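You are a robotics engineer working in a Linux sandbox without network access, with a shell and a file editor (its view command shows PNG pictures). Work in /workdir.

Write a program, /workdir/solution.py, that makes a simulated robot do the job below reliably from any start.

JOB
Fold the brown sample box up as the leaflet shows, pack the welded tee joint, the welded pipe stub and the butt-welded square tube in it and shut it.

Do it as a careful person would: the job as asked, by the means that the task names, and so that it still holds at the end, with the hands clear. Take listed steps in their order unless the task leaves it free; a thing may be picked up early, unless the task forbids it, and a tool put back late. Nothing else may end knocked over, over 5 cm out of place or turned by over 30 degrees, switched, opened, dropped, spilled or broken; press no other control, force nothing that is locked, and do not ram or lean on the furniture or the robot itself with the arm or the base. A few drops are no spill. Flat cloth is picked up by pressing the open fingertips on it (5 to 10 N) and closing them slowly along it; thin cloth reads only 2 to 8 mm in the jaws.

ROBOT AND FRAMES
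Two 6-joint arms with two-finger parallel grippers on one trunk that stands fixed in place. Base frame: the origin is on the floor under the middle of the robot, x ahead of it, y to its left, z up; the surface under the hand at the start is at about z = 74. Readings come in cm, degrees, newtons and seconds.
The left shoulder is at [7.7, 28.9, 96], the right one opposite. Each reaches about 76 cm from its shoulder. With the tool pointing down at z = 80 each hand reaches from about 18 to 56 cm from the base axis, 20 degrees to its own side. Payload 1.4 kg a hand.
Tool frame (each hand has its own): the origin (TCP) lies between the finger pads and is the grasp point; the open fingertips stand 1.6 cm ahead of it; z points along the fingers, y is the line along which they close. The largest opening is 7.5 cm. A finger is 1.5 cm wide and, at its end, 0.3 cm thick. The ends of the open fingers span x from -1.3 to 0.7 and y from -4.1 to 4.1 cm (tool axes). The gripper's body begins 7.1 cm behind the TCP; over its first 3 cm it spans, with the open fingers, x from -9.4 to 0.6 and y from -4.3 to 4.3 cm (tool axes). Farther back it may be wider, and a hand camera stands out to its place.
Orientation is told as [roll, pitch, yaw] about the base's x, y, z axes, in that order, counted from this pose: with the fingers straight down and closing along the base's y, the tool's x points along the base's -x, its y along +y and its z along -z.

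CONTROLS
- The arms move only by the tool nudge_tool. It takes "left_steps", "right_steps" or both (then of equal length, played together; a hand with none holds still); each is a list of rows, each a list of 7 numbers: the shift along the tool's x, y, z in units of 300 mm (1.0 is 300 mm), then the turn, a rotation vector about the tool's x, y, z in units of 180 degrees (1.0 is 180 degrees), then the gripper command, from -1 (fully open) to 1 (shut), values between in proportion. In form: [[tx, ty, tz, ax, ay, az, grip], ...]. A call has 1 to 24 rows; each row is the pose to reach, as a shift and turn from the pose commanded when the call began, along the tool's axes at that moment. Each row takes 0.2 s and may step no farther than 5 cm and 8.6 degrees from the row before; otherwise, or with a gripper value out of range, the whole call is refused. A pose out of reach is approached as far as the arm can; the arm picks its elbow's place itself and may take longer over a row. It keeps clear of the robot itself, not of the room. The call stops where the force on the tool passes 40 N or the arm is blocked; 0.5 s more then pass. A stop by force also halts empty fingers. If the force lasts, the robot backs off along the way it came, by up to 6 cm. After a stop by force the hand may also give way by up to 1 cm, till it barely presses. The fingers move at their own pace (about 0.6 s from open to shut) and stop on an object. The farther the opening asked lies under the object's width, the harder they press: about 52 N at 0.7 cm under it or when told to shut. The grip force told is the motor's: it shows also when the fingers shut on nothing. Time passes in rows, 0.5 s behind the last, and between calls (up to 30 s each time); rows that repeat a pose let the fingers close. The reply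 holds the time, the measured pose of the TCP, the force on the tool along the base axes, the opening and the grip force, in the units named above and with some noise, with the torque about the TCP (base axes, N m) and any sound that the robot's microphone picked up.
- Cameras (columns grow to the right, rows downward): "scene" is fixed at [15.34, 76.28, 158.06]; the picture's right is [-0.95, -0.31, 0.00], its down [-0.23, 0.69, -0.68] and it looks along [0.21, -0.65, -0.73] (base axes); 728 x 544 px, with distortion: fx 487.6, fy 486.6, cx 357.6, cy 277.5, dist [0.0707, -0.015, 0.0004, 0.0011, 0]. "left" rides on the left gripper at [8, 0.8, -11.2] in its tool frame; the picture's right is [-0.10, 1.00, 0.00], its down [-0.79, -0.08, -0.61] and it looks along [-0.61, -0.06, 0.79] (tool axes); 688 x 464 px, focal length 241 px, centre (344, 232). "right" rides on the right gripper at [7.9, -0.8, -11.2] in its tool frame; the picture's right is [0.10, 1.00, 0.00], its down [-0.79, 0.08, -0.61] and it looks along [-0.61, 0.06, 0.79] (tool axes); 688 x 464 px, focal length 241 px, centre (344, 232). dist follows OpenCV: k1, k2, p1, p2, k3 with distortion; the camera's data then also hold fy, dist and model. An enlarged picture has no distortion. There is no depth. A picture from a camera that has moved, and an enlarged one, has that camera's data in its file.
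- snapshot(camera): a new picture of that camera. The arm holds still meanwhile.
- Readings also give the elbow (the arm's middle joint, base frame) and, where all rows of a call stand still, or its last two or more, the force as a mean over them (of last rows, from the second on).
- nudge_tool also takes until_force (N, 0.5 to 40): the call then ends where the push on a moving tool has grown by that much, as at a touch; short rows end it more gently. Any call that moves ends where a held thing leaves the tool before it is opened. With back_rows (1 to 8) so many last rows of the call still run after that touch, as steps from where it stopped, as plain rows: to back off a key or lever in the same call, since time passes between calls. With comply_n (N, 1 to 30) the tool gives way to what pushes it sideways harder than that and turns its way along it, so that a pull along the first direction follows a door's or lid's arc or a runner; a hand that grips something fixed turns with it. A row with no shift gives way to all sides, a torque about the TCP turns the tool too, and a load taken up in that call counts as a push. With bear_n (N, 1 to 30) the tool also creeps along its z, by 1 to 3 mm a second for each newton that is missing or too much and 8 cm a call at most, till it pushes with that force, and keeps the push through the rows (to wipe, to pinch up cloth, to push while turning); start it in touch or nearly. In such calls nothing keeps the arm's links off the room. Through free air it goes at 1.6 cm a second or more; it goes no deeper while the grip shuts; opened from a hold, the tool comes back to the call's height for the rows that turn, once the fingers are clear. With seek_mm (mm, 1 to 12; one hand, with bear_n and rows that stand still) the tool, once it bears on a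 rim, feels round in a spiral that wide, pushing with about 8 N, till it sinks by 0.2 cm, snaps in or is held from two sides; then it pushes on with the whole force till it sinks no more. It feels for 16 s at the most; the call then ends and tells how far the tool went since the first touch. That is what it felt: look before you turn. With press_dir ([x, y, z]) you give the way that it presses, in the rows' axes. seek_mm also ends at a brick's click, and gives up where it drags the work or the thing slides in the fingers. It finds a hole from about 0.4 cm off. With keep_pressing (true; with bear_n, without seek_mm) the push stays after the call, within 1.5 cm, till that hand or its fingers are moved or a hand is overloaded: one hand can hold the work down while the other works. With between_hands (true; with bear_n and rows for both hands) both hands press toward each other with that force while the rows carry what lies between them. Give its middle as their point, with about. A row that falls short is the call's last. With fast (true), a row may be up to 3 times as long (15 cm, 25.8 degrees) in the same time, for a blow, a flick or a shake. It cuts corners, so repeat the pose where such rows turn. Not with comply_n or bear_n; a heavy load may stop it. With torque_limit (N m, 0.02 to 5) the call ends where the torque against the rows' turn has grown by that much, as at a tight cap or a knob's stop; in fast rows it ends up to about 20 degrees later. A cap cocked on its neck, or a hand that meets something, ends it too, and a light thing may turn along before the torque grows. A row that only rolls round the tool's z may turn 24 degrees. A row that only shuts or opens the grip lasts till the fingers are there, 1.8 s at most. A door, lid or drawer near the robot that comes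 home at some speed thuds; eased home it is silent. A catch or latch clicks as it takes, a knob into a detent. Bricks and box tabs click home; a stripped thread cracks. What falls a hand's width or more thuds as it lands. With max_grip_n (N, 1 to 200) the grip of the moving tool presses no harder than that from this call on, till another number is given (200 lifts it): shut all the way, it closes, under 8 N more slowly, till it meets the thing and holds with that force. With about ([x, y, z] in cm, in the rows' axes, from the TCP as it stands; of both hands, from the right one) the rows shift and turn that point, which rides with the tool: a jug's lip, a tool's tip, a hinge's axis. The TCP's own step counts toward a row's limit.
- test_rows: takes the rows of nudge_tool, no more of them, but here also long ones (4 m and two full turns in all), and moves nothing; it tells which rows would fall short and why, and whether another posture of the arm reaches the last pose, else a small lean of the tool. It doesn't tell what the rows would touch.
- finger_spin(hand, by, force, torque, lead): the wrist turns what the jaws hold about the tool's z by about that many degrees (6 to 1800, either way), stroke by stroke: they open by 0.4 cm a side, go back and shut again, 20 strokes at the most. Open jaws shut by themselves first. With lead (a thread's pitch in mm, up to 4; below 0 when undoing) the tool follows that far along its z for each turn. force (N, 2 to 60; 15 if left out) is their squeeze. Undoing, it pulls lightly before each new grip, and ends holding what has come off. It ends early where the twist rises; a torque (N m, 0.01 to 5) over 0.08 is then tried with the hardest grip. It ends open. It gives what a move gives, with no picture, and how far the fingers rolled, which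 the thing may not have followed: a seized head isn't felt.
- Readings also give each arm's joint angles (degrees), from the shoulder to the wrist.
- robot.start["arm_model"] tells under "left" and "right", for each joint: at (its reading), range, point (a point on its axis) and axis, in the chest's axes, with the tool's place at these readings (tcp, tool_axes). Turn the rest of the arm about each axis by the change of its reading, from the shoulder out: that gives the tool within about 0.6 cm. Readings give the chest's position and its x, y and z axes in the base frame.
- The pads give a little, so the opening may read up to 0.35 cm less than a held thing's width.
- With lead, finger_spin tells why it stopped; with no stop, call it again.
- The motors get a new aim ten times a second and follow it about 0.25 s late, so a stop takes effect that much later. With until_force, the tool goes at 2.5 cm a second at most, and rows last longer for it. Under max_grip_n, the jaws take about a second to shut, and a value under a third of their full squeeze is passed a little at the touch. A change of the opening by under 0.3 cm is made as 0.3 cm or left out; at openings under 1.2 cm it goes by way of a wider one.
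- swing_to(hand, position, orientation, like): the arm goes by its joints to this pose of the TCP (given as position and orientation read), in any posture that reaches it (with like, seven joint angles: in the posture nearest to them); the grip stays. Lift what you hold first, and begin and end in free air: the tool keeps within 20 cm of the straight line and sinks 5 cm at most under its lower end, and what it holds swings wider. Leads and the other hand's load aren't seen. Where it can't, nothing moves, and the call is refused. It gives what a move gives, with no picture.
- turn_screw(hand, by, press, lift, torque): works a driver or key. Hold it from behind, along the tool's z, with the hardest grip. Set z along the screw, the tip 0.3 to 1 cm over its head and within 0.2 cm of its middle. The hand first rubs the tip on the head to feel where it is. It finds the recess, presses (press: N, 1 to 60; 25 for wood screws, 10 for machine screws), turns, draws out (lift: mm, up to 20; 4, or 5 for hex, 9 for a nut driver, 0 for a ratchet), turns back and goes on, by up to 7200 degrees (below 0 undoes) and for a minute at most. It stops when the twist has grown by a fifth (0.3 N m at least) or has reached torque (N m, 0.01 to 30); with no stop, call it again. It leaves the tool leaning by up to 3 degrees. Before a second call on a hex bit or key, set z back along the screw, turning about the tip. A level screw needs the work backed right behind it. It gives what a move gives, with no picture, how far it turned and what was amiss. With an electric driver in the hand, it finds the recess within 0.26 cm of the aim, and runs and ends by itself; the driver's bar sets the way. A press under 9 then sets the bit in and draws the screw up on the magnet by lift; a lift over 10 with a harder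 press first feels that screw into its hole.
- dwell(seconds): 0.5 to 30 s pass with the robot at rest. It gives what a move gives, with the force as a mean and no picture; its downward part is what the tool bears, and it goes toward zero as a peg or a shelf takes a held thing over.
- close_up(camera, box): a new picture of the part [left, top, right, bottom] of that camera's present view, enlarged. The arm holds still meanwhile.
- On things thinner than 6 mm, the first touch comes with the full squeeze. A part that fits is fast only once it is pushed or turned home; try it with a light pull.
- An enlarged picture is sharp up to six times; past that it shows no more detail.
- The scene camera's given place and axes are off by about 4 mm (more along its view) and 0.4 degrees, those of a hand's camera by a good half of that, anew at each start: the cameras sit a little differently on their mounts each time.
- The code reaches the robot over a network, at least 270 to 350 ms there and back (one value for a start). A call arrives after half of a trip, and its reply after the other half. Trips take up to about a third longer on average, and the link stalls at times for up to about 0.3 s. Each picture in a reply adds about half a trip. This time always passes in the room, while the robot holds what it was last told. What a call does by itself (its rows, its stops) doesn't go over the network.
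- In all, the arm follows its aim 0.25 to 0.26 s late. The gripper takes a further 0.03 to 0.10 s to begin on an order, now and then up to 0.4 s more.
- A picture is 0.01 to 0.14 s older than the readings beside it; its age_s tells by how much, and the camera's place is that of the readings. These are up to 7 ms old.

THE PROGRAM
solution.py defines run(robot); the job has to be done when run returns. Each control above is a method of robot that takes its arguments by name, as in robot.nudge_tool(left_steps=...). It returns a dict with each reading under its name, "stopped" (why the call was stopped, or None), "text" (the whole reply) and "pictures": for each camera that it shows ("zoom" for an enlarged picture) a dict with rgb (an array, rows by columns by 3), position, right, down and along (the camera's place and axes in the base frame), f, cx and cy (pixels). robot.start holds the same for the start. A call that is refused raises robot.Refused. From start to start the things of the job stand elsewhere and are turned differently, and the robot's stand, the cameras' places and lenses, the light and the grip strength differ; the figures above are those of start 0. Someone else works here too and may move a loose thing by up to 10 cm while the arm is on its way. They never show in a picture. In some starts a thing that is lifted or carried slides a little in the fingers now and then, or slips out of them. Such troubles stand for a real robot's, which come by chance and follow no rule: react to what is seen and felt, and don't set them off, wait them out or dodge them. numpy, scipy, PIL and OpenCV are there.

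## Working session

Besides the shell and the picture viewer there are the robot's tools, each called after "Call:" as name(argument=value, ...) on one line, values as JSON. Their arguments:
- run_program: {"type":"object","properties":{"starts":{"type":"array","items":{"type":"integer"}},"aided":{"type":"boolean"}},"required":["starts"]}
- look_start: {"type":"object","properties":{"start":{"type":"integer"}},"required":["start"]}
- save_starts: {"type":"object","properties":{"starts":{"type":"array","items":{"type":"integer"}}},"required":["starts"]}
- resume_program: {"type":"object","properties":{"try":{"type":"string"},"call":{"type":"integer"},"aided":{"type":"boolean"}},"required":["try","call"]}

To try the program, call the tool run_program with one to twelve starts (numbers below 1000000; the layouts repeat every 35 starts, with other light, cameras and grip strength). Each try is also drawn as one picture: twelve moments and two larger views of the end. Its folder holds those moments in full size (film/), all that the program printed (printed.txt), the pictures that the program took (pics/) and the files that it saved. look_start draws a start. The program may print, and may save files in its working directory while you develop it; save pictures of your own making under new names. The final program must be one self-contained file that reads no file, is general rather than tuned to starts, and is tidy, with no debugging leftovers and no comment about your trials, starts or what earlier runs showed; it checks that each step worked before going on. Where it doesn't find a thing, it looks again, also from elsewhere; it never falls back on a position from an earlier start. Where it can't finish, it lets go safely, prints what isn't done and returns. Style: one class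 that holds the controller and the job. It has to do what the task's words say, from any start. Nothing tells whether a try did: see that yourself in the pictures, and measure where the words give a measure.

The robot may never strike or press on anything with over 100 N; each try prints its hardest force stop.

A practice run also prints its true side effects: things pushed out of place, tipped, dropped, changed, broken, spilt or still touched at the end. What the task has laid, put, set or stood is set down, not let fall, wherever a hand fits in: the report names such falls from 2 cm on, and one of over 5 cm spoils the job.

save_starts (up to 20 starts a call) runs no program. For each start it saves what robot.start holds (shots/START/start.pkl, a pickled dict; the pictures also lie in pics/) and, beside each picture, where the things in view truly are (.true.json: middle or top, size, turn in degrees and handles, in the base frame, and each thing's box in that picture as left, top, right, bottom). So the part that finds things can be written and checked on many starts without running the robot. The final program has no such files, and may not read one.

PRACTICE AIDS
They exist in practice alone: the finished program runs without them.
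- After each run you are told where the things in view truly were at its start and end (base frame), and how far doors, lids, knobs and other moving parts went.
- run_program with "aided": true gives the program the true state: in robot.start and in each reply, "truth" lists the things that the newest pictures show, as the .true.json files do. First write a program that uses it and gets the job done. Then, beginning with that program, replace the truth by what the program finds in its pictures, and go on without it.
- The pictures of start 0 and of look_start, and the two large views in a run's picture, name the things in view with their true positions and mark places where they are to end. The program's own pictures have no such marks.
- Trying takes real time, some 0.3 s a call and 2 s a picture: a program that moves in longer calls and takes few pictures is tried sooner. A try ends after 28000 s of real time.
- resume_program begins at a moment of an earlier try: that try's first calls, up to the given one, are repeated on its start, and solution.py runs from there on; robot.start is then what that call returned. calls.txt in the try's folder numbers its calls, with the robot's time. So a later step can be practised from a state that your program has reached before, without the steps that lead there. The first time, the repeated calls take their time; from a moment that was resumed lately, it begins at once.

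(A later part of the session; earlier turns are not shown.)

```bash
cd /workdir; cat src/a_head.py src/b_arm.py
```

```text
"""Fold a flat mailer box, pack three welded samples in it and shut it.

Lengths are in cm, angles in degrees, forces in N. The box's own axes are u
(from its left side to its right side) and v (from its front towards the lid).
"""
from itertools import product
from types import SimpleNamespace

import cv2
import numpy as np
from scipy.ndimage import distance_transform_edt, gaussian_filter, map_coordinates, maximum_filter
from scipy.spatial.transform import Rotation

HANDS = ('left', 'right')
OTHER = {'left': 'right', 'right': 'left'}
SIGN = {'left': 1, 'right': -1}
X, Y, Z = np.eye(3)
DOWN = np.diag([-1., 1., -1.])            # tool axes at roll, pitch and yaw 0
TIP = np.array([0, 0, 1.6])               # fingertips in the tool frame
PAD = np.array([-.3, 0, 1.6])             # middle of their ends
OPEN = 7.5
ATTEMPTS = 7                              # at one task, without getting on
TABLE, CARD = 74., .3
PLAN_CORNER, PLAN_SIZE = (5, -55), (80, 130)               # the part of the bench that is mapped

UPPER_ARM, FOREARM = 26.4, np.hypot(24.5, 6)
JOINT_RANGE = np.array([[-148, 173], [-88, 118], [2, 175], [-88, 88], [2, 178], [-118, 118.]])
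PARKED = {'left': (-85, -20, 100, 80, 90, 0), 'right': (0, -20, 100, 80, 90, 0)}
HULL = np.array([[-.3, 3, 1, 1], [-.3, -3, 1, 1], [0, 3.2, -8.4, 1.4], [0, -3.2, -8.4, 1.4],
                 [-8.3, 3.2, -8, 1.6], [-8.3, -3.2, -8, 1.6], [8.6, 0, -12, 2.4],
                 [-4.4, 0, -16.6, 4.5]])                   # balls (x, y, z, radius) round a hand
JOINT_STIFFNESS = np.array([80, 80, 80, 10, 10, 10.])      # N m per radian


def vec(*values):
    return np.array(values, float)


def unit(v):
    return np.asarray(v, float) / np.linalg.norm(v)


def cos(angle):
    return np.cos(np.radians(angle))


def sin(angle):
    return np.sin(np.radians(angle))


def tan(angle):
    return np.tan(np.radians(angle))


def atan2(y, x):
    return np.degrees(np.arctan2(y, x))


def wrap(angle, period=360):
    return (angle + period / 2) % period - period / 2


def rot(axis, angle=1.):
    """Rotation by the vector axis * angle."""
    return cv2.Rodrigues(np.radians(np.asarray(axis, float) * angle))[0]


def rotvec(R):
    return Rotation.from_matrix(R).as_rotvec(degrees=True)


def tool_axes(z, x):
    """Tool orientation with the fingers along z and the camera towards x."""
    z = unit(z)
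    x = unit(x - (x @ z) * z)
    return np.stack([x, np.cross(z, x), z], 1)


def steps(a, b, size):
    """Evenly spaced values after a, up to and with b."""
    return np.linspace(a, b, int(abs(b - a) / size) + 2)[1:]


def through(*corners, size=8):
    """Tuples that lead from corner to corner, with no value changing by more than `size`."""
    corners = np.array(corners, float)
    return [a + (b - a) * t for a, b in zip(corners, corners[1:])
            for t in steps(0, 1, size / max(size, abs(b - a).max()))]


def blank_panels():
    """The die cut: name -> (parent, point on the crease, outward direction, outline)."""
    def both(half):
        return half + [(-u, v) for u, v in half[::-1]]

    def flip(outline, su, sv=1):
        return [(su * u, sv * v) for u, v in outline]

    side = [(10.15, -8.45), (15.45, -8.45), (15.45, 8.45), (10.15, 8.45)]
    ear = [(10.5, 8.32), (15.3, 8.32), (15.3, 12.3), (14.35, 14.3), (10.5, 14.3)]
    wing = [(9.7, 14.5), (10.7, 14.8), (11.55, 15.4), (12.4, 16.3), (13.25, 17.6),
            (14.2, 19.6), (14.2, 27.9), (9.7, 29.55)]
    panels = {
        'base': (None, (0, 0), (0, 0), both([(10.15, -8.65), (10.15, 8.65)])),
        'front wall': ('base', (0, -8.65), (0, -1), both([(10.2, -14.), (10.2, -8.65)])),
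        'wall top': ('front wall', (0, -13.96), (0, -1), both([(9.85, -14.64), (9.85, -13.96)])),
        'inner wall': ('wall top', (0, -14.64), (0, -1), both([(9.6, -19.8), (9.85, -14.64)])),
        'back wall': ('base', (0, 8.65), (0, 1), both([(10.2, 8.65), (10.2, 14.)])),
        'lid': ('back wall', (0, 13.96), (0, 1), both([(9.7, 13.96), (9.7, 30.28)])),
        'lid flap': ('lid', (0, 30.28), (0, 1), both([(9.15, 30.28), (8.1, 34.8)]))}
    for name, su in (('left', -1), ('right', 1)):
        panels[f'{name} side'] = ('base', (su * 10.15, 0), (su, 0), flip(side, su))
        for end, sv in (('front', -1), ('back', 1)):
            panels[f'{name} {end} ear'] = (f'{name} side', (su * 12.9, sv * 8.32), (0, sv),
                                           flip(ear, su, sv))
        panels[f'{name} lid wing'] = ('lid', (su * 9.7, 23.7), (su, 0), flip(wing, su))
    return panels


def prism(outline, height):
    return np.array([(x, y, z) for x, y in outline for z in (0, height)])


def slab(length, width, height):
    return prism(product((-length / 2, length / 2), (-width / 2, width / 2)), height)


# The samples as convex pieces, lying along x.
SAMPLES = {'tee joint': [slab(7, 4.4, .5), slab(7, .5, 2.7)],
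           'pipe stub': [slab(4.6, 4.6, .5), prism([(1.5 * cos(a), 1.5 * sin(a)) for a in range(0, 360, 30)], 2.7)],
           'square tube': [slab(8, 2.5, 2.5)]}
LANES = {'tee joint': -5.7, 'pipe stub': 0, 'square tube': 5.7}        # where they lie in the box (u)
PANELS = blank_panels()
NAMES = list(PANELS)
PARENTS = np.array([NAMES.index(PANELS[name][0] or name) for name in NAMES])
# Flaps that are taken by their edge: their length, and where along the crease that can be done.
FLAPS = {'left side': (5.3, (-5, 0, 5)), 'right side': (5.3, (-5, 0, 5)),
         'left lid wing': (4.5, (-1.5, 1.5)), 'right lid wing': (4.5, (-1.5, 1.5)),
         'lid flap': (4.52, (-3, 0, 3)), 'wall top': (5.84, (3.3,))}

# The way of the finger that rolls the front in: its tip's distance inside the front crease and
# height over it, the tool's angle, the opening, and the push inward and down.
ROLL = [(0, 9.3, 72, 4.5, 2.5, 0), (1.3, 9.2, 72, 5, 3, 1), (2.5, 8.6, 72, 5, 3, 3), (3.2, 7.8, 72, 5.2, 3, 4),
        (3.4, 6.8, 72, 5.2, 1, 6), (3.4, 5.8, 74, 5, 0, 7), (3.3, 4.8, 78, 4.6, 0, 8), (3.1, 3.6, 84, 4, 0, 8),
        (3, 2.4, 90, 3.6, 0, 8), (2.9, 1.3, 92, 3.5, 0, 6)]

# Layout of the estimated state: each arm's errors (6 joints, foot, camera mount),
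# the scene camera's error, the box (x, y, yaw) and the angle of every crease.
ARM = {'left': np.arange(15), 'right': np.arange(15, 30)}
SCENE = np.arange(30, 36)
BOX = np.arange(36, 39)
CREASE = {name: 39 + i for i, name in enumerate(NAMES[1:])}
STATES = 39 + len(CREASE)


class Trouble(Exception):
    """An attempt at a step has to be given up."""


class BoxPacker:
    """The controller and the job."""

    def __init__(self, robot):
        self.robot = robot
        self.reply = start = robot.start
        self.command = {h: self.reading(h) for h in HANDS}
        self.jaws = {h: OPEN for h in HANDS}
        self.scene = {**start['pictures']['scene'], 'name': 'scene'}
        self.mount = {}
        for h in HANDS:
            p, R = self.command[h]
            picture = start['pictures'][h]
            self.mount[h] = (R.T @ (picture['position'] - p), R.T @ self.camera_axes(picture))
        self.state = np.zeros(STATES)
        spread = np.full(STATES, .2)
        for h in HANDS:
            spread[ARM[h]] = [.7, .7, .7, 4, 2.5, 2.5, 1.8, .8, .8, .2, .2, .2, .25, .25, .25]
        spread[SCENE] = [.4, .4, .4, .35, .35, .35]
        self.covariance = np.diag(spread ** 2)
        self.bench_edge, self.bench_end, self.room = 15, -55, np.full(PLAN_SIZE, 50.)
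        self.parts, self.packed, self.load = {}, {}, None
        self.clicks, self.task = 0, 'find the box'
        self.borders = [self.border(name) for name in NAMES]
        self.edges = self.edge_samples()
        self.carried_by = np.array([[self.hangs_on(a, b) for b in CREASE] for a in NAMES])

    # ------------------------------------------------------------------ kinematics

    @staticmethod
    def joints_for(hand, p, R):
        """Joint angles for tool poses, and how much reach is to spare."""
        s = SIGN[hand]
        x, y, z = np.moveaxis(p - R @ vec(4.4, 0, 16.63) - vec(6, 30 * s, 96), -1, 0)
        azimuth = atan2(y, x)
        ahead = cos(azimuth)[..., None] * R[..., 0, :] + sin(azimuth)[..., None] * R[..., 1, :]
        aside = cos(azimuth)[..., None] * R[..., 1, :] - sin(azimuth)[..., None] * R[..., 0, :]
        pitch = atan2(ahead[..., 2], -R[..., 2, 2])
        sideways = atan2(aside[..., 2], np.hypot(ahead[..., 2], R[..., 2, 2]))
        out, up = np.hypot(x, y) - 2 - 7.4 * sin(pitch), z + 7.4 * cos(pitch)
        span = np.hypot(out, up)
        bend = np.degrees(np.arccos(np.clip(
            (span ** 2 - UPPER_ARM ** 2 - FOREARM ** 2) / (2 * UPPER_ARM * FOREARM), -1, 1)))
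        shoulder = atan2(out, up) - atan2(FOREARM * sin(bend), UPPER_ARM + FOREARM * cos(bend))
        elbow = bend + atan2(6, 24.5)
        raised = cos(pitch) * R[..., 2, 0] - sin(pitch) * ahead[..., 0]
        roll = atan2(-cos(sideways) * aside[..., 0] - sin(sideways) * raised,
                     -cos(pitch) * ahead[..., 0] - sin(pitch) * R[..., 2, 0])
        q = np.stack([-s * azimuth, shoulder, elbow, 180 - pitch - shoulder - elbow,
                      90 + s * sideways, s * roll], -1)
        return q, UPPER_ARM + FOREARM - span

    @staticmethod
    def pose_for(hand, q):
        """Tool position and axes at these joint angles, with the joints' axes and places."""
        s = SIGN[hand]
        heading = rot(Z, -s * q[0])
        foot = vec(6, 30 * s, 96)
        shoulder = foot + 2 * heading[:, 0]
        elbow = shoulder + heading @ rot(Y, q[1]) @ (UPPER_ARM * Z)
        knuckle = elbow + heading @ rot(Y, q[1] + q[2] - 90) @ vec(24.5, 0, 6)
        link = heading @ rot(Y, q[1] + q[2] + q[3] - 180)
        wrist = knuckle - 7.4 * link[:, 2]
        R = link @ rot(X, s * (q[4] - 90)) @ rot(Z, s * q[5]) @ DOWN
        axes = np.array([-s * Z, *[heading[:, 1]] * 3, s * link[:, 0], -s * R[:, 2]])
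        places = np.array([foot, shoulder, elbow, knuckle, wrist, wrist])
        return wrist + 4.4 * R[:, 0] + 16.63 * R[:, 2], R, axes, places

    def reading(self, hand):
        angles = self.reply[f'{hand}_orientation']
        return (np.array(self.reply[f'{hand}_position']),
                Rotation.from_euler('xyz', angles, degrees=True).as_matrix() @ DOWN)

    def truly(self, hand, p, R, state=None):
        """Where the tool really is when it reads p and R."""
        errors = (self.state if state is None else state)[ARM[hand]]
        p, R, axes, places = self.pose_for(hand, self.joints_for(hand, p, R)[0] + errors[:6])
        return p + errors[6:9], R, axes, places + errors[6:9]

    def tool(self, hand):
        return self.truly(hand, *self.reading(hand))[:2]

    def point(self, hand, at=TIP):
        p, R = self.tool(hand)
        return p + R @ at

    def width(self, hand):
        return self.reply[f'{hand}_gripper_width']

    def aim(self, hand, point, R, at=TIP, push=None):
        """The command that puts the tool's point `at` on `point`, pushing with force `push`."""
        errors = self.state[ARM[hand]]
        q, spare = self.joints_for(hand, point - R @ at - errors[6:9], R)
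        if spare < 0:
            raise Trouble(f'the {hand} hand cannot reach {point.round()}')
        if push is not None:
            _, _, axes, places = self.pose_for(hand, q)
            torques = np.cross(axes, (point - errors[6:9] - places) / 100) @ push
            lead = np.degrees(torques / JOINT_STIFFNESS)
            offset = np.linalg.norm(self.pose_for(hand, q + lead)[0] - self.pose_for(hand, q)[0])
            q = q + lead * min(1, 9.2 / max(offset, 1))
        return self.pose_for(hand, q - errors[:6])[:2]

    def freedom(self, hand, p, R):
        """How far (degrees) a command is from the nearest joint limit."""
        q, spare = self.joints_for(hand, p, R)
        return min((q - JOINT_RANGE[:, 0]).min(), (JOINT_RANGE[:, 1] - q).min(), 8 * spare)

    def ease(self, hand, points, R, but=None):
        """Room (degrees; a cm counts four) that the arm has with its fingertips at these poses."""
        errors = self.state[ARM[hand]]
        p = points - R @ PAD
        q, spare = self.joints_for(hand, p - errors[6:9], R)
        q = q - errors[:6]
        joints = np.minimum(q - JOINT_RANGE[:, 0], JOINT_RANGE[:, 1] - q).min(-1)
        balls = p[..., None, :] + HULL[:, :3] @ np.swapaxes(R, -1, -2)
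        room = self.clearance(balls, but) - HULL[:, 3]
        bench = balls[..., 2:, 2] - HULL[2:, 3] - TABLE
        footing = np.where(points[..., 2] < TABLE + .5, points[..., 0] - self.bench_edge - 1, 9)
        return np.min([joints, 8 * spare, 4 * room.min(-1), 4 * bench.min(-1), 4 * footing], 0)

    def clearance(self, points, but=None):
        """Distance from the robot's own platform, the wall, and what stands or lies on the bench."""
        x, y, z = np.moveaxis(points, -1, 0)
        platform = np.hypot(np.maximum(x - 15, 0), np.maximum(abs(z - 89) - 3, 0))
        standing = map_coordinates(self.room, [x - PLAN_CORNER[0], y - PLAN_CORNER[1]], order=1, mode='nearest')
        lying = [np.maximum(np.hypot(x - part.centre[0], y - part.centre[1]) - 3.5, z - TABLE - 2)
                 for part in self.parts.values() if part is not but]
        return np.min([platform, y - self.bench_end, standing + .2 * (z - TABLE), *lying], 0)

    def body(self, hand, p, R, width):
        """Balls (x, y, z, radius) that cover the hand, then the arm."""
        balls = [(x, side * (width / 2 + (1.6 - z) * .12), z, r) for side in (-1, 1)
                 for z, xs, r in ((1., (-.3,), .5), (-.2, (-1.2, 0), .6),
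                                  (-1.6, (-2.3, -1.2, -.1), .75), (-3.1, (-3.4, -1.8, -.2), .9),
                                  (-4.7, (-4.7, -2.5, -.3), 1.05),
                                  (-6.3, (-8.3, -6.3, -4.3, -2.3, -.3), 1.2)) for x in xs]
        balls += [(x, y, -8.6, 1.5) for x in (-8, -4.4, -.8) for y in (-3, 0, 3)]
        balls += [(-4.4, 0, z, 3.3) for z in (-11, -14, -17)] + [(-8.8, 0, -11, 2)]
        balls += [(x, 0, -12, .9) for x in (0, 2, 4, 6)] + [(8.6, 0, -12, 2.4)]
        balls = np.array(balls)
        p, R, axes, (_, shoulder, elbow, knuckle, wrist, _) = self.truly(hand, p, R)
        balls[:, :3] = balls[:, :3] @ R.T + p
        out = SIGN[hand] * axes[4]
        ahead = rot(axes[1], atan2(6, 24.5)) @ unit(knuckle - elbow)
        arm = [(*(wrist + 6 * out), 4.4), (*(.6 * knuckle + .4 * wrist + 4.5 * out), 4.)]
        arm += [(*(knuckle - back * ahead), 4.2) for back in (0, 6, 12, 18, 24.5)]
        arm += [(*(shoulder + (elbow - shoulder) * t), 4.5) for t in (1, .8, .55, .3)]
        return np.vstack([balls, arm])

    @staticmethod
    def gap(a, b):
        return (np.linalg.norm(a[:, None, :3] - b[None, :, :3], axis=2)
                - a[:, None, 3] - b[None, :, 3]).min()

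    # ------------------------------------------------------------------ motion

    def call(self, name, **arguments):
        reply = getattr(self.robot, name)(**arguments)
        if 'left_position' in reply:
            self.reply = reply
            self.clicks += str(reply.get('heard')).count('click')
        return reply

    def rows(self, hand, way, step, turn):
        """Cut a way of (position, axes[, opening]) commands into short rows."""
        rows = []
        (p0, R0), w0 = self.command[hand], self.jaws[hand]
        for p, R, *opening in way:
            w = opening[0] if opening else w0
            spin = rotvec(R0.T @ R)
            n = max(1, int(np.ceil(max(np.linalg.norm(p - p0) / step,
                                       np.linalg.norm(spin) / turn) - 1e-6)))
            rows += [(p0 + (p - p0) * t, R0 @ rot(spin, t), w0 + (w - w0) * t)
                     for t in np.arange(1, n + 1) / n]
            p0, R0, w0 = p, R, w
        return rows

    def move(self, ways, step=3., turn=7., hold=0, **options):
        """Play one way for each hand named. Returns why it was stopped, or None."""
        rows = {h: self.rows(h, way, step, turn) for h, way in ways.items()}
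        n = max(map(len, rows.values())) + hold
        rows = {h: r + r[-1:] * (n - len(r)) for h, r in rows.items()}
        for first in range(0, n, 24):
            arguments = dict(options)
            for h in rows:
                p0, R0 = self.command[h]
                arguments[f'{h}_steps'] = [
                    [*(R0.T @ (p - p0) / 30).tolist(), *(rotvec(R0.T @ R) / 180).tolist(),
                     float(np.clip(1 - 2 * w / OPEN, -1, 1))]
                    for p, R, w in rows[h][first:first + 24]]
            reply = self.call('nudge_tool', **arguments)
            for h in rows:
                *self.command[h], self.jaws[h] = rows[h][first:first + 24][-1]
            if self.load and self.width(self.load[0]) < .2:
                raise Trouble(f'the {self.load[1]} slipped from the fingers')
            stopped = reply['stopped'] or ('out of reach' if 'out of reach' in reply['text'] else None)
            if stopped:
                rest = {h: [self.command[h]] for h in HANDS}
                self.command = {h: self.reading(h) for h in HANDS}
                if 'held thing left' not in stopped:
                    return stopped
                row = first + int(stopped.split('row ')[1].split()[0]) - 1
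                rest.update({h: r[row:] for h, r in rows.items()})
                return self.move(rest, max(step, 3), max(turn, 7), **options)
        return None

    def set_jaws(self, hand, width, hold=3, **options):
        return self.move({hand: [(*self.command[hand], width)]}, hold=hold, **options)

    def parked(self, hand):
        return np.linalg.norm(self.command[hand][0] - self.pose_for(hand, PARKED[hand])[0]) < 3

    def park(self, hand):
        if not self.parked(hand):
            self.travel(hand, self.pose_for(hand, PARKED[hand])[:2], OPEN)

    def route(self, hand, goal, detour, floor):
        """Commands that rise, pass over the box and the samples with even joint moves, and come down."""
        tops = [self.rim()] + [SAMPLES['square tube'][0] @ rot(Z, part.yaw).T + vec(*part.centre, TABLE)
                               for part in self.parts.values()]
        tops = np.vstack(tops)

        def rise(pose):
            balls = self.body(hand, *pose, OPEN)[:-6]
            near = np.linalg.norm(balls[:, None, :2] - tops[:, :2], axis=2) < balls[:, 3:] + 5
            below = np.maximum(np.where(near, tops[:, 2], 0).max(1) + 2.8, TABLE + floor)
            return max(0, (below + balls[:, 3] - balls[:, 2]).max())

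        def joints(pose, lift):
            q = self.joints_for(hand, pose[0] + lift * Z, pose[1])[0]
            return np.clip(q, JOINT_RANGE[:, 0] + 2, JOINT_RANGE[:, 1] - 2)

        a, b = (joints(pose, rise(pose)) for pose in (self.command[hand], goal))
        span = (abs(b - a) + 3 * np.abs(detour)) * [1.4, 1, 1, 1, 1, 1]
        poses = [self.pose_for(hand, a + (b - a) * t + np.multiply(detour, sin(180 * t)))[:2]
                 for t in np.linspace(0, 1, 2 + int(span.max() / 7))]
        lifts = maximum_filter([rise(pose) for pose in poses], 3)
        return [self.pose_for(hand, joints(pose, lift))[:2] for pose, lift in zip(poses, lifts)] + [goal]

    def travel(self, hand, goal, width=None, floor=6):
        """Go to the command `goal` by the route that keeps clearest of the other arm and the room."""
        other = self.body(OTHER[hand], *self.reading(OTHER[hand]), self.width(OTHER[hand]))
        routes = []
        for out, back in ((0, 0), (0, 15), (20, 0), (20, 15), (-15, 15), (35, 25)):
            route = self.route(hand, goal, (-out, -back, back, 0, 0, 0), floor)
            bodies = [self.body(hand, *pose, OPEN) for pose in route[1:-2]]
            gaps = [min(self.gap(b, other) - 1, (self.clearance(b[:-4, :3]) - b[:-4, 3]).min()) for b in bodies]
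            routes.append((np.square(np.minimum(np.array(gaps) - 1, 0)).sum() + len(routes), route))
            if routes[-1][0] < len(routes) + 1:
                break
        first, *rest = min(routes, key=lambda route: route[0])[1]
        width = self.jaws[hand] if width is None else width
        if self.move({hand: [first] + [(*pose, width) for pose in rest]}, step=4.5, turn=8.4, hold=1):
            raise Trouble(f'the {hand} arm was stopped on its way')
        p, R = self.reading(hand)
        if np.linalg.norm(p - goal[0]) > 2 or np.linalg.norm(rotvec(R.T @ goal[1])) > 5:
            self.command[hand] = p, R
            self.move({hand: [goal]}, hold=1)

    def settle(self, hand, goal):
        """Take out what the soft joints leave between the command and the reading."""
        p, R = self.reading(hand)
        command = self.command[hand]
        self.move({hand: [(command[0] + goal[0] - p, goal[1] @ R.T @ command[1])]}, hold=1)
```

```bash
cd /workdir; cat src/c_see.py src/d_find.py
```

```text
    # ------------------------------------------------------------------ model of the box

    @staticmethod
    def border(name):
        """Corners, sides and outward normals of a panel's outline."""
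        corners = np.array(PANELS[name][3], float)
        sides = np.roll(corners, -1, 0) - corners
        normals = sides[:, ::-1] * [1, -1] / np.linalg.norm(sides, axis=1)[:, None]
        return corners, sides, normals * np.sign(((corners - corners.mean(0)) * normals).sum())

    def within(self, panel, uv):
        corners, _, normals = self.borders[panel]
        return (uv @ normals.T < (corners * normals).sum(1)).all(-1)

    @staticmethod
    def hangs_on(name, ancestor):
        while name not in (None, ancestor):
            name = PANELS[name][0]
        return name is not None

    def edge_samples(self):
        """Rows (panel, u, v, outward u, outward v, is a crease) along all cut edges and creases."""
        samples = []
        for i, name in enumerate(NAMES):
            children = [j for j, other in enumerate(NAMES) if PANELS[other][0] == name]
            for corner, side, normal in zip(*self.borders[i]):
                n = max(1, int(np.linalg.norm(side) / .6))
                for uv in corner + side * ((np.arange(n) + .5) / n)[:, None]:
                    if any(self.within(j, uv + .15 * normal) for j in children):
                        continue
                    if name == 'inner wall' and normal[1] < -.9 and 3.9 < abs(uv[0]) < 7.3:
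                        uv = uv + .25 * normal
                    samples.append((i, *uv, *normal, normal @ PANELS[name][2] < -.999))
        samples += [(0, s * u, -8 - .2 * t, 0, t, 0)
                    for s in (-1, 1) for t in (-1, 1) for u in np.linspace(4.2, 7, 5)]
        return np.array(samples)

    def frames(self, state=None):
        """For each panel, the rotation and shift from the flat blank to the base frame."""
        state = self.state if state is None else state
        x, y, yaw = state[BOX]
        turns, shifts = [rot(Z, yaw)], [vec(x, y, TABLE + CARD / 2)]
        for name in NAMES[1:]:
            parent, crease, (du, dv), _ = PANELS[name]
            R, t = turns[NAMES.index(parent)], shifts[NAMES.index(parent)]
            fold, crease = rot((dv, -du, 0), state[CREASE[name]]), vec(*crease, 0)
            turns.append(R @ fold)
            shifts.append(R @ (crease - fold @ crease) + t)
        return np.array(turns), np.array(shifts)

    def on(self, name, u, v, w=0.):
        """Base-frame place of the blank's point (u, v), w over the panel's middle plane."""
        turns, shifts = self.frames()
        return turns[NAMES.index(name)] @ vec(u, v, w) + shifts[NAMES.index(name)]

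    def corners(self, state=None):
        return np.vstack([corners @ R[:, :2].T + t
                          for (corners, _, _), R, t in zip(self.borders, *self.frames(state))])

    def rim(self):
        """Points along all edges of the box."""
        return self.placed(self.frames(), self.edges[::3], 200 * Z)[0]

    def angle(self, name):
        return self.state[CREASE[name]]

    def expect(self, index, spread, value=None):
        """Forget what was known of some states, after the hands have moved them."""
        index = np.atleast_1d(index)
        self.covariance[index, :] = self.covariance[:, index] = 0
        self.covariance[index, index] = np.square(spread)
        if value is not None:
            self.state[index] = value

    def moved(self, by, creases=None):
        """The box may have slid so far, and these creases stand at about (angle, spread)."""
        self.covariance[BOX, BOX] += np.square([by, by, 3 * by])
        for name, (angle, spread) in (creases or {}).items():
            self.expect(CREASE[name], spread, angle)

    def crossings(self, frames, eye, points):
        """For each panel, how far along eye -> point (1 at the point) the ray meets it."""
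        found = np.full((len(NAMES), len(points)), np.inf)
        for i, (R, t) in enumerate(zip(*frames)):
            start, along = (eye - t) @ R, (points - eye) @ R
            s = -start[2] / np.where(abs(along[:, 2]) < 1e-9, 1e-9, along[:, 2])
            met = (s > 0) & self.within(i, start[:2] + along[:, :2] * s[:, None])
            found[i, met] = s[met]
        return found

    # ------------------------------------------------------------------ cameras

    @staticmethod
    def camera_axes(picture):
        return np.stack([picture['right'], picture['down'], picture['along']], 1)

    def camera(self, view, state=None):
        """The view with its camera's true place; 'twists' tells how each state moves that."""
        state = self.state if state is None else state
        name, twists = view['name'], np.zeros((STATES, 6))
        if name == 'scene':
            eye = view['position'] + state[SCENE[:3]]
            axes = rot(state[SCENE[3:]]) @ self.camera_axes(view)
            twists[SCENE] = self.free_twists(np.eye(3), eye)
        else:
            offset, mount = self.mount[name]
            R = Rotation.from_matrix(self.camera_axes(view) @ mount.T).as_matrix()
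            p, R, joints, places = self.truly(name, view['position'] - R @ offset, R, state)
            errors = state[ARM[name]]
            eye, axes = p + R @ (offset + errors[9:12]), R @ rot(errors[12:]) @ mount
            twists[ARM[name]] = np.vstack([self.twist(joints, places), np.eye(3, 6),
                                           self.free_twists(R.T, eye)])
            view = {**view, 'tool': (p, R)}
        return {**view, 'eye': eye, 'axes': axes, 'twists': twists}

    @staticmethod
    def twist(axis, through):
        """Velocity at the origin and spin of a turn by one degree."""
        return np.radians(np.concatenate([np.cross(through, axis), axis], -1))

    def free_twists(self, axes, centre):
        return np.vstack([np.c_[axes, np.zeros((3, 3))], self.twist(axes, centre)])

    @staticmethod
    def project(cam, points):
        local = (points - cam['eye']) @ cam['axes']
        x, y = local[..., 0] / local[..., 2], local[..., 1] / local[..., 2]
        if 'dist' in cam:
            k1, k2, p1, p2, k3 = cam['dist']
            r2 = x * x + y * y
            gain = 1 + r2 * (k1 + r2 * (k2 + r2 * k3))
            x, y = (x * gain + 2 * p1 * x * y + p2 * (r2 + 2 * x * x),
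                    y * gain + 2 * p2 * x * y + p1 * (r2 + 2 * y * y))
        return np.stack([cam['f'] * x + cam['cx'], cam.get('fy', cam['f']) * y + cam['cy']], -1)

    @staticmethod
    def rays(cam, pixels):
        xy = (pixels - vec(cam['cx'], cam['cy'])) / vec(cam['f'], cam.get('fy', cam['f']))
        if 'dist' in cam:
            xy = cv2.undistortPoints(xy.reshape(-1, 1, 2), np.eye(3),
                                     vec(*cam['dist'])).reshape(xy.shape)
        return xy @ cam['axes'][:, :2].T + cam['axes'][:, 2]

    def ground(self, cam, pixels, z=TABLE):
        rays = self.rays(cam, pixels)
        return cam['eye'] + rays * (z - cam['eye'][2]) / np.minimum(rays[..., 2:], -1e-3)

    @staticmethod
    def sample(image, pixels):
        return map_coordinates(image, [pixels[..., 1] - .5, pixels[..., 0] - .5],
                               order=1, mode='nearest')

    def clear_of_arms(self, cam):
        """Mask of the pixels that the robot's arms do not hide."""
        mask = np.ones(cam['rgb'].shape[:2], np.uint8)
        for hand in HANDS:
            balls = self.body(hand, *self.reading(hand), self.width(hand))
            local = (balls[:, :3] - cam['eye']) @ cam['axes']
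            ahead = local[:, 2] > np.maximum(2 * balls[:, 3], .5 * np.linalg.norm(local, axis=1))
            radii = cam['f'] * balls[ahead, 3] / local[ahead, 2]
            for pixel, radius in zip(self.project(cam, balls[ahead, :3]), radii):
                cv2.circle(mask, (int(pixel[0]), int(pixel[1])), int(radius), 0, -1)
        return mask

    def view(self, name, picture):
        """A picture with 'light' (log of red) and 'tone' (0 on card, -1 on the blue bench)."""
        view = {**picture, 'name': name, 'position': np.array(picture['position'])}
        view['clear'] = self.clear_of_arms(self.camera(view))
        rgb = cv2.GaussianBlur(picture['rgb'].astype(np.float32), (0, 0), .7) + 4
        warmth = cv2.GaussianBlur(np.log(rgb[..., 0] / rgb[..., 2]), (0, 0), .8)
        pixels = np.stack(np.meshgrid(np.arange(2., rgb.shape[1], 4),
                                      np.arange(2., rgb.shape[0], 4)), -1)
        spots = self.ground(self.camera(view), pixels)
        bench = ((abs(spots[..., 0] - 45) < 30) & (abs(spots[..., 1] - 15) < 55)
                 & (rgb[2::4, 2::4].mean(2) > 55) & (view['clear'][2::4, 2::4] > 0))
        counts = np.histogram(warmth[2::4, 2::4][bench], 200, (-.7, 1.3))[0]
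        counts = gaussian_filter(counts.astype(float), 3) + 1
        pairs = counts[94:164] * gaussian_filter(counts, 4)[30:100]
        card = .245 + np.argmax(pairs) / 100
        return {**view, 'light': np.log(rgb[..., 0]), 'tone': (warmth - card) / .64}

    def snapshot(self, name):
        return self.view(name, self.call('snapshot', camera=name)['pictures'][name])

    def close_up(self, points, margin=15):
        """The scene camera's enlarged picture of what lies round these points."""
        pixels = self.project(self.camera(self.scene), points)
        size = self.scene['rgb'].shape[1::-1]
        box = np.clip([pixels.min(0) - margin, pixels.max(0) + margin], 0, size)
        reply = self.call('close_up', camera='scene', box=box.astype(int).ravel().tolist())
        return self.view('scene', reply['pictures']['zoom'])

    # ------------------------------------------------------------------ fitting the model

    def placed(self, frames, edges, eye):
        """Edge samples as the eye sees them: points, outward and face normals.

        A crease shows only where it is the rim of both its panels; elsewhere its normal is zero.
        """
        panels, creases = edges[:, 0].astype(int), edges[:, 5:] > 0
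        turns, shifts = (part[panels] for part in frames)
        points = np.einsum('nij,nj->ni', turns[:, :, :2], edges[:, 1:3]) + shifts
        outward = np.einsum('nij,nj->ni', turns[:, :, :2], edges[:, 3:5])
        faces = turns[:, :, 2] * np.sign(((eye - points) * turns[:, :, 2]).sum(1))[:, None]
        along = np.cross(faces, outward)
        rim = np.cross(along, eye - points)
        rim /= np.linalg.norm(rim, axis=1)[:, None]
        parents = np.einsum('nij,nj->ni', frames[0][PARENTS[panels], :, :2], edges[:, 3:5])
        shows = (rim * parents).sum(1)[:, None] < -.03
        return (points + np.where(creases, rim, faces) * CARD / 2, np.where(creases, rim * shows, outward),
                np.where(creases, np.cross(rim, along), faces))

    def visible_edges(self, cam, frames, edges):
        """The samples in sight: rows, pixels, image normals, edge widths, and if card is behind."""
        points, outward, faces = self.placed(frames, edges, cam['eye'])
        depth = (points - cam['eye']) @ cam['axes'][:, 2]
        ahead = (depth > 4) & outward.any(1)
        edges, points, outward, faces, depth = (a[ahead] for a in (edges, points, outward, faces, depth))
        pixels = self.project(cam, points)
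        along = self.project(cam, points + .1 * np.cross(faces, outward)) - pixels
        normals = along[:, ::-1] * [1, -1] / np.linalg.norm(along, axis=1)[:, None]
        out = 10 * ((self.project(cam, points + .1 * outward) - pixels) * normals).sum(1)
        normals *= np.sign(out)[:, None]
        nearer = self.crossings(frames, cam['eye'], points - .1 * outward)
        panels = edges[:, 0].astype(int)
        nearer[[panels, np.where(edges[:, 5], PARENTS[panels], panels)], np.arange(len(edges))] = np.inf
        keep = ((pixels > 4).all(1) & (pixels < vec(*cam['light'].shape[::-1]) - 4).all(1)
                & (abs(out) > 1.2) & ~(nearer < 1 - .1 / depth).any(0)
                & (self.sample(cam['clear'], pixels) > 0))
        edges, pixels, normals = edges[keep], pixels[keep], normals[keep]
        thick = np.maximum(3, CARD * cam['f'] / depth[keep]) + 1
        if not len(edges):
            return edges, pixels, normals, thick, np.zeros(0, bool)
        beyond = cam['eye'] + self.rays(cam, pixels + normals * (thick[:, None] + 1))
        return edges, pixels, normals, thick, np.isfinite(self.crossings(frames, cam['eye'], beyond)).any(0)

    def evidence(self, cam, pixels, normals, thick, on_card, offsets, sure):
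        """How much the picture looks like a cut edge at these offsets along the normals."""
        def line(image, shift):
            reach = offsets + np.reshape(shift, (-1, 1))
            return self.sample(cam[image], pixels[:, None] + normals[:, None] * reach[..., None])

        drop = line('light', -.75) - line('light', .75)
        card, beyond = line('tone', -3) > -.3, line('tone', thick)
        bright = line('light', thick) - line('light', -3) > -.55
        free = card & ((beyond < -.75) | (sure & bright & (beyond < -.3)))
        outline = free * (np.maximum(drop, 0) + .3 * (line('tone', -1) - line('tone', 1)))
        overlap = (card & (beyond > -.3) & sure) * np.maximum(drop, -.6 * drop)
        return np.where(on_card[:, None], overlap, outline)

    def slopes(self, cam, frames, edges, points, normals):
        """How the samples move along their image normals with each state and with the camera."""
        local = (points - cam['eye']) @ cam['axes']
        pull = np.c_[normals, -(normals * local[:, :2]).sum(1) / local[:, 2]]
        pull = cam['f'] / local[:, 2:] * pull @ cam['axes'].T
        wrench = np.c_[pull, np.cross(points, pull)]
        turns, shifts = frames
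        slopes = -wrench @ cam['twists'].T
        slopes[:, BOX] = wrench @ self.free_twists(np.eye(3), shifts[0])[[0, 1, 5]].T
        hinges = np.array([self.twist(R @ vec(dv, -du, 0), R @ vec(*crease, 0) + t)
                           for R, t, (_, crease, (du, dv), _) in zip(turns, shifts, PANELS.values())])
        slopes[:, BOX[-1] + 1:] = wrench @ hinges[1:].T * self.carried_by[edges[:, 0].astype(int)]
        return np.c_[slopes, -wrench @ self.free_twists(np.eye(3), cam['eye']).T]

    def fit(self, view, state, covariance, samples):
        """Pull the model's edges onto the picture's. Returns state, covariance, matches, tries."""
        shake = np.square([.05, .05, .05, .15, .15, .15]) * (.1 if view['name'] == 'scene' else 1)
        prior = np.diag(np.r_[np.zeros(STATES), shake])
        prior[:STATES, :STATES] = covariance
        stiffness, known = np.linalg.inv(prior), prior
        mean = guess = np.r_[state, np.zeros(6)]

        def model():
            cam = self.camera(view, guess)
            cam.update(eye=cam['eye'] + guess[-6:-3], axes=rot(guess[-3:]) @ cam['axes'])
            return cam, self.frames(guess)

        for doubt in (1, .5, .25, .1, .03, .01, 0, 0):
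            cam, frames = model()
            edges, pixels, normals, thick, on_card = self.visible_edges(cam, frames, samples)
            if len(edges) < 6:
                return state, covariance, 0, 0
            J = self.slopes(cam, frames, edges, self.placed(frames, edges, cam['eye'])[0], normals)
            reach = np.minimum(2 + 2.5 * np.sqrt((J @ (known + doubt ** 2 * prior) * J).sum(1)), 45)
            offsets = reach[:, None] * np.linspace(-1, 1, int(np.clip(3 * reach.max(), 11, 91)))
            score = self.evidence(cam, pixels, normals, thick, on_card, offsets, reach[:, None] < 8)
            near = np.minimum(score, .3 + .2 * score) * (1 - .5 * (offsets / reach[:, None]) ** 2)
            found = offsets[np.arange(len(edges)), np.argmax(near, 1)]
            offsets = found[:, None] + np.linspace(-1, 1, 9)
            score = self.evidence(cam, pixels, normals, thick, on_card, offsets, reach[:, None] < 8)
            peak = np.maximum(score - .8 * score.max(1)[:, None], 1e-9)
            targets = pixels + normals * ((offsets * peak).sum(1) / peak.sum(1))[:, None]
            trust = (score.max(1) > .05) * np.clip(score.max(1) / .2, 0, 1) * np.where(on_card, .5, 1)
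            for narrowing in (2, 4, 6):
                points = self.placed(frames, edges, cam['eye'])[0]
                miss = ((self.project(cam, points) - targets) * normals).sum(1)
                J = self.slopes(cam, frames, edges, points, normals)
                scale = np.maximum(.8, reach / narrowing)
                weight = trust / (1 + (miss / scale) ** 2) ** 2 / (2 * scale) ** 2
                known = np.linalg.inv(stiffness + J.T @ (J * weight[:, None]))
                guess = guess - known @ (J.T @ (weight * miss) + stiffness @ (guess - mean))
                cam, frames = model()
        matches = int(((trust > 0) & (abs(miss) < 1.3)).sum())
        return guess[:STATES], known[:STATES, :STATES], matches, np.where(on_card, .4, 1).sum()

    def outline(self, cam, frames, shrink=1):
        """Mask of the pixels that the model's card covers."""
        mask = np.zeros(cam['light'][::shrink, ::shrink].shape, np.uint8)
        for (corners, _, _), R, t in zip(self.borders, *frames):
            ring = corners @ R[:, :2].T + t
            ring = (ring[:, None] + (np.roll(ring, -1, 0) - ring)[:, None]
                    * np.arange(0, 1, .1)[:, None]).reshape(-1, 3)
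            ring = ring[(ring - cam['eye']) @ cam['axes'][:, 2] > 2]
            if len(ring) > 2:
                pixels = (self.project(cam, ring) - .5) / shrink
                cv2.fillPoly(mask, [np.round(16 * pixels).astype(np.int32)], 1, shift=4)
        return mask

    def agreement(self, cam, frames):
        """The share of the bands just inside and outside the outline that look as they should."""
        mask = self.outline(cam, frames)
        inner = cv2.erode(mask, np.ones((5, 5))) - cv2.erode(mask, np.ones((13, 13)))
        outer = cv2.dilate(mask, np.ones((17, 17))) - cv2.dilate(mask, np.ones((9, 9)))
        card = (cam['tone'] > -.2) & (cam['light'] > 4.3) & (cam['clear'] > 0)
        bench = (cam['tone'] < -.8) & (cam['clear'] > 0)
        right = card[inner > 0].sum() + bench[outer > 0].sum()
        return right / (1 + right + bench[inner > 0].sum() + card[outer > 0].sum())

    # ------------------------------------------------------------------ looking

    def find_fingertips(self, view):
        """Correct the hand camera's mount by where the fingertips show in its picture."""
        hand = view['name']
        depth = np.linspace(.15, 2, 8)
        ridge = np.c_[.45 + 0 * depth, .3 + .23 * depth, 1.6 - depth]
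        end = np.c_[np.linspace(.3, -.8, 8), np.zeros(8), np.full(8, 1.6)]
        cap = np.c_[np.full(4, .5), np.linspace(.05, .25, 4), np.full(4, 1.55)]
        shifts = np.stack(np.meshgrid(*[np.arange(-13, 13.1, .5)] * 2), -1).reshape(-1, 2)
        for side in (-1, 1):
            cam = self.camera(view)
            p, R = cam['tool']
            lines = [p + (line + Y * self.width(hand) / 2) * [1, side, 1] @ R.T
                     for line in (ridge, end, cap)]
            lines = [self.project(cam, line) for line in lines]
            middle = np.vstack(lines[:2]).mean(0)
            normals = [unit((line[-1] - line[0])[::-1] * [1, -1]) for line in lines]
            normals = np.vstack([[n * np.sign(n @ (line.mean(0) - middle))] * len(line)
                                 for n, line in zip(normals, lines)])
            pixels = np.vstack(lines) + shifts[:, None]
            contrast = (self.sample(cam['light'], pixels + normals)
                        - self.sample(cam['light'], pixels - normals))
            best = np.argmax(np.minimum(contrast, .3 + .3 * contrast).sum(1))
            if np.percentile(contrast[best], 20) < .12:
                continue
            tips = np.tile(p + R @ vec(.5, side * self.width(hand) / 2, 1.6), (2, 1))
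            slopes = self.slopes(cam, self.frames(), np.zeros((2, 6)), tips, np.eye(2))
            J = np.zeros((2, STATES))
            J[:, ARM[hand][9:]] = slopes[:, ARM[hand][9:]]
            gain = self.covariance @ J.T @ np.linalg.inv(J @ self.covariance @ J.T + .5 * np.eye(2))
            self.state = self.state + gain @ shifts[best]
            self.covariance = self.covariance - gain @ J @ self.covariance

    def top_view(self, cam, image, z=TABLE):
        """The image laid on the bench, one pixel to a cm, with PLAN_CORNER at index (0, 0)."""
        x, y = np.meshgrid(*map(np.arange, PLAN_SIZE), indexing='ij')
        points = np.stack([x, y, 0 * x], -1) + vec(*PLAN_CORNER, z)
        local = (points - cam['eye']) @ cam['axes']
        pixels = self.project(cam, points)
        seen = ((local[..., 2] > .5 * np.linalg.norm(local, axis=-1)) & (pixels > 0).all(-1)
                & (pixels < image.shape[::-1]).all(-1))
        return seen * self.sample(image, np.nan_to_num(pixels))

    def silhouette(self, cam, yaw):
        """The bench that the box would hide from a camera, as a plan centred on the box."""
        state, eye, shape = self.state.copy(), cam['eye'], np.zeros((81, 81), np.uint8)
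        state[BOX[2]] = yaw
        for (corners, _, _), R, t in zip(self.borders, *self.frames(state)):
            ring = corners @ R[:, :2].T + t
            ring = eye + (ring - eye) * (eye[2] - TABLE) / np.maximum(eye[2] - ring[:, 2:], 4)
            cv2.fillPoly(shape, [np.int32(16 * (ring[:, 1::-1] - state[BOX][1::-1] + 40))], 1, shift=4)
        return np.float32(1.5 * shape - .5 * cv2.dilate(shape, np.ones((7, 7))))

    def search(self, views, turn):
        """Try the box's shape at every place on the bench, turned by up to `turn` either way."""
        cams, votes = [self.camera(view) for view in views], []
        for cam in cams:
            card = (abs(cam['tone']) < .15) & (cam['light'] > 4.4)
            plan = self.top_view(cam, (card - 2. * (cam['tone'] < -.8)) * cam['clear'])
            votes.append(cv2.copyMakeBorder(np.float32(plan), *[40] * 4, cv2.BORDER_CONSTANT))
        best = (-np.inf,)
        for yaw in self.state[BOX[2]] + np.arange(-turn, turn, 3):
            scores = sum(cv2.matchTemplate(plan, self.silhouette(cam, yaw), cv2.TM_CCORR)
                         for cam, plan in zip(cams, votes))
            _, score, _, (j, i) = cv2.minMaxLoc(scores)
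            best = max(best, (score, i + PLAN_CORNER[0], j + PLAN_CORNER[1], yaw))
        self.expect(BOX, [1.5, 1.5, 4], best[1:])

    def absorb(self, view, samples):
        """Fit the model to a picture, and keep the result if the picture bears it out."""
        state, covariance, matches, tries = self.fit(view, self.state, self.covariance, samples)
        good = matches >= max(6, .5 * tries)
        if good:
            self.state, self.covariance = state, covariance
        return matches * good

    def find_blank(self, views):
        self.search(views, 180)
        return sum(self.absorb(view, self.edges) > 40 for view in views) >= 2

    def support(self, cams, state, samples):
        """How well the pictures show these edges where the state puts them."""
        frames, total = self.frames(state), 0.
        for cam in cams:
            _, pixels, normals, thick, on_card = self.visible_edges(cam, frames, samples)
            if len(pixels):
                score = self.evidence(cam, pixels, normals, thick, on_card, np.arange(-2, 2.1, .5)[None], True)
                total += (np.minimum(score.max(1) / .2, 1) - np.where(on_card, .25, .4)).sum()
        return total

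    def scan(self, cams, spreads, samples):
        """Try some creases at all the angles that they may have. Returns the best, and how well they show."""
        expected, spread = vec(*map(self.angle, spreads)), vec(*spreads.values())
        grid = np.stack(np.meshgrid(*[np.arange(max(-6, a - 3 * s), min(150, a + 3 * s), 1 + len(spreads))
                                      for a, s in zip(expected, spread)]), -1)
        scores = np.apply_along_axis(
            lambda angles: self.support(cams, self.bent(dict(zip(spreads, angles))), samples), -1, grid)
        scores = gaussian_filter(scores, .7) - 1.5 * (((grid - expected) / spread) ** 2).sum(-1)
        return grid[np.unravel_index(scores.argmax(), scores.shape)], scores.max()

    def track(self, views):
        """Bring the model up to date: first the box's place, then each crease that has moved."""
        spread = {name: np.sqrt(self.covariance[i, i]) for name, i in CREASE.items()}
        doubtful = [name for name in CREASE if spread[name] > 3.5]

        def carried(names):
            return self.carried_by[self.edges[:, 0].astype(int)][:, np.isin(NAMES[1:], names)].any(1)

        renewed = carried(doubtful)
        matches = [self.absorb(view, self.edges[~renewed]) for view in views]
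        cams = [self.camera(view) for view in views]
        for name in CREASE:
            group = {other: spread[other] for other in doubtful if name in (other, PANELS[other][0])}
            group = group if name in group and len(group) < 3 else {name: spread[name]} if name in group else {}
            doubtful = [other for other in doubtful if other not in group]
            own = carried([name]) & ~carried(doubtful)
            suspect = (self.angle(name) > 10 and .05 < spread[name] <= 3.5 and sum(matches) > 50
                       and self.support(cams, self.state, self.edges[own]) < 0)
            if group or suspect:
                angles, shown = self.scan(cams, group or {name: 12}, self.edges[own])
                if group or shown > 5:
                    self.expect([CREASE[other] for other in group or [name]], 3, angles)
                    renewed |= own
        return [count + self.absorb(view, self.edges[renewed]) for count, view in zip(matches, views)]

    def look(self, hand):
        """See where the box and its flaps are, and where the hand is beside them."""
        self.covariance[ARM[hand][:9], ARM[hand][:9]] += np.square([.05] * 3 + [.2] * 3 + [.08] * 3)
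        views = [self.close_up(self.corners()), self.snapshot(hand)]
        before = self.state.copy(), self.covariance.copy()
        if sum(self.track(views)) < 50:
            self.state, self.covariance = before
            views = [self.snapshot('scene'), views[1]]
            self.search(views, 45)
            if sum(self.track(views)) < 50:
                raise Trouble('the box is not seen')


    def approach(self, hand, goal, width=None, floor=6):
        """Travel to a command near the box and look again before touching it."""
        self.travel(hand, goal, width, floor)
        before = self.state[BOX]
        self.look(hand)
        if np.linalg.norm((self.state[BOX] - before) * [1, 1, .3]) > 3:
            raise Trouble('the box is not where it was')
```

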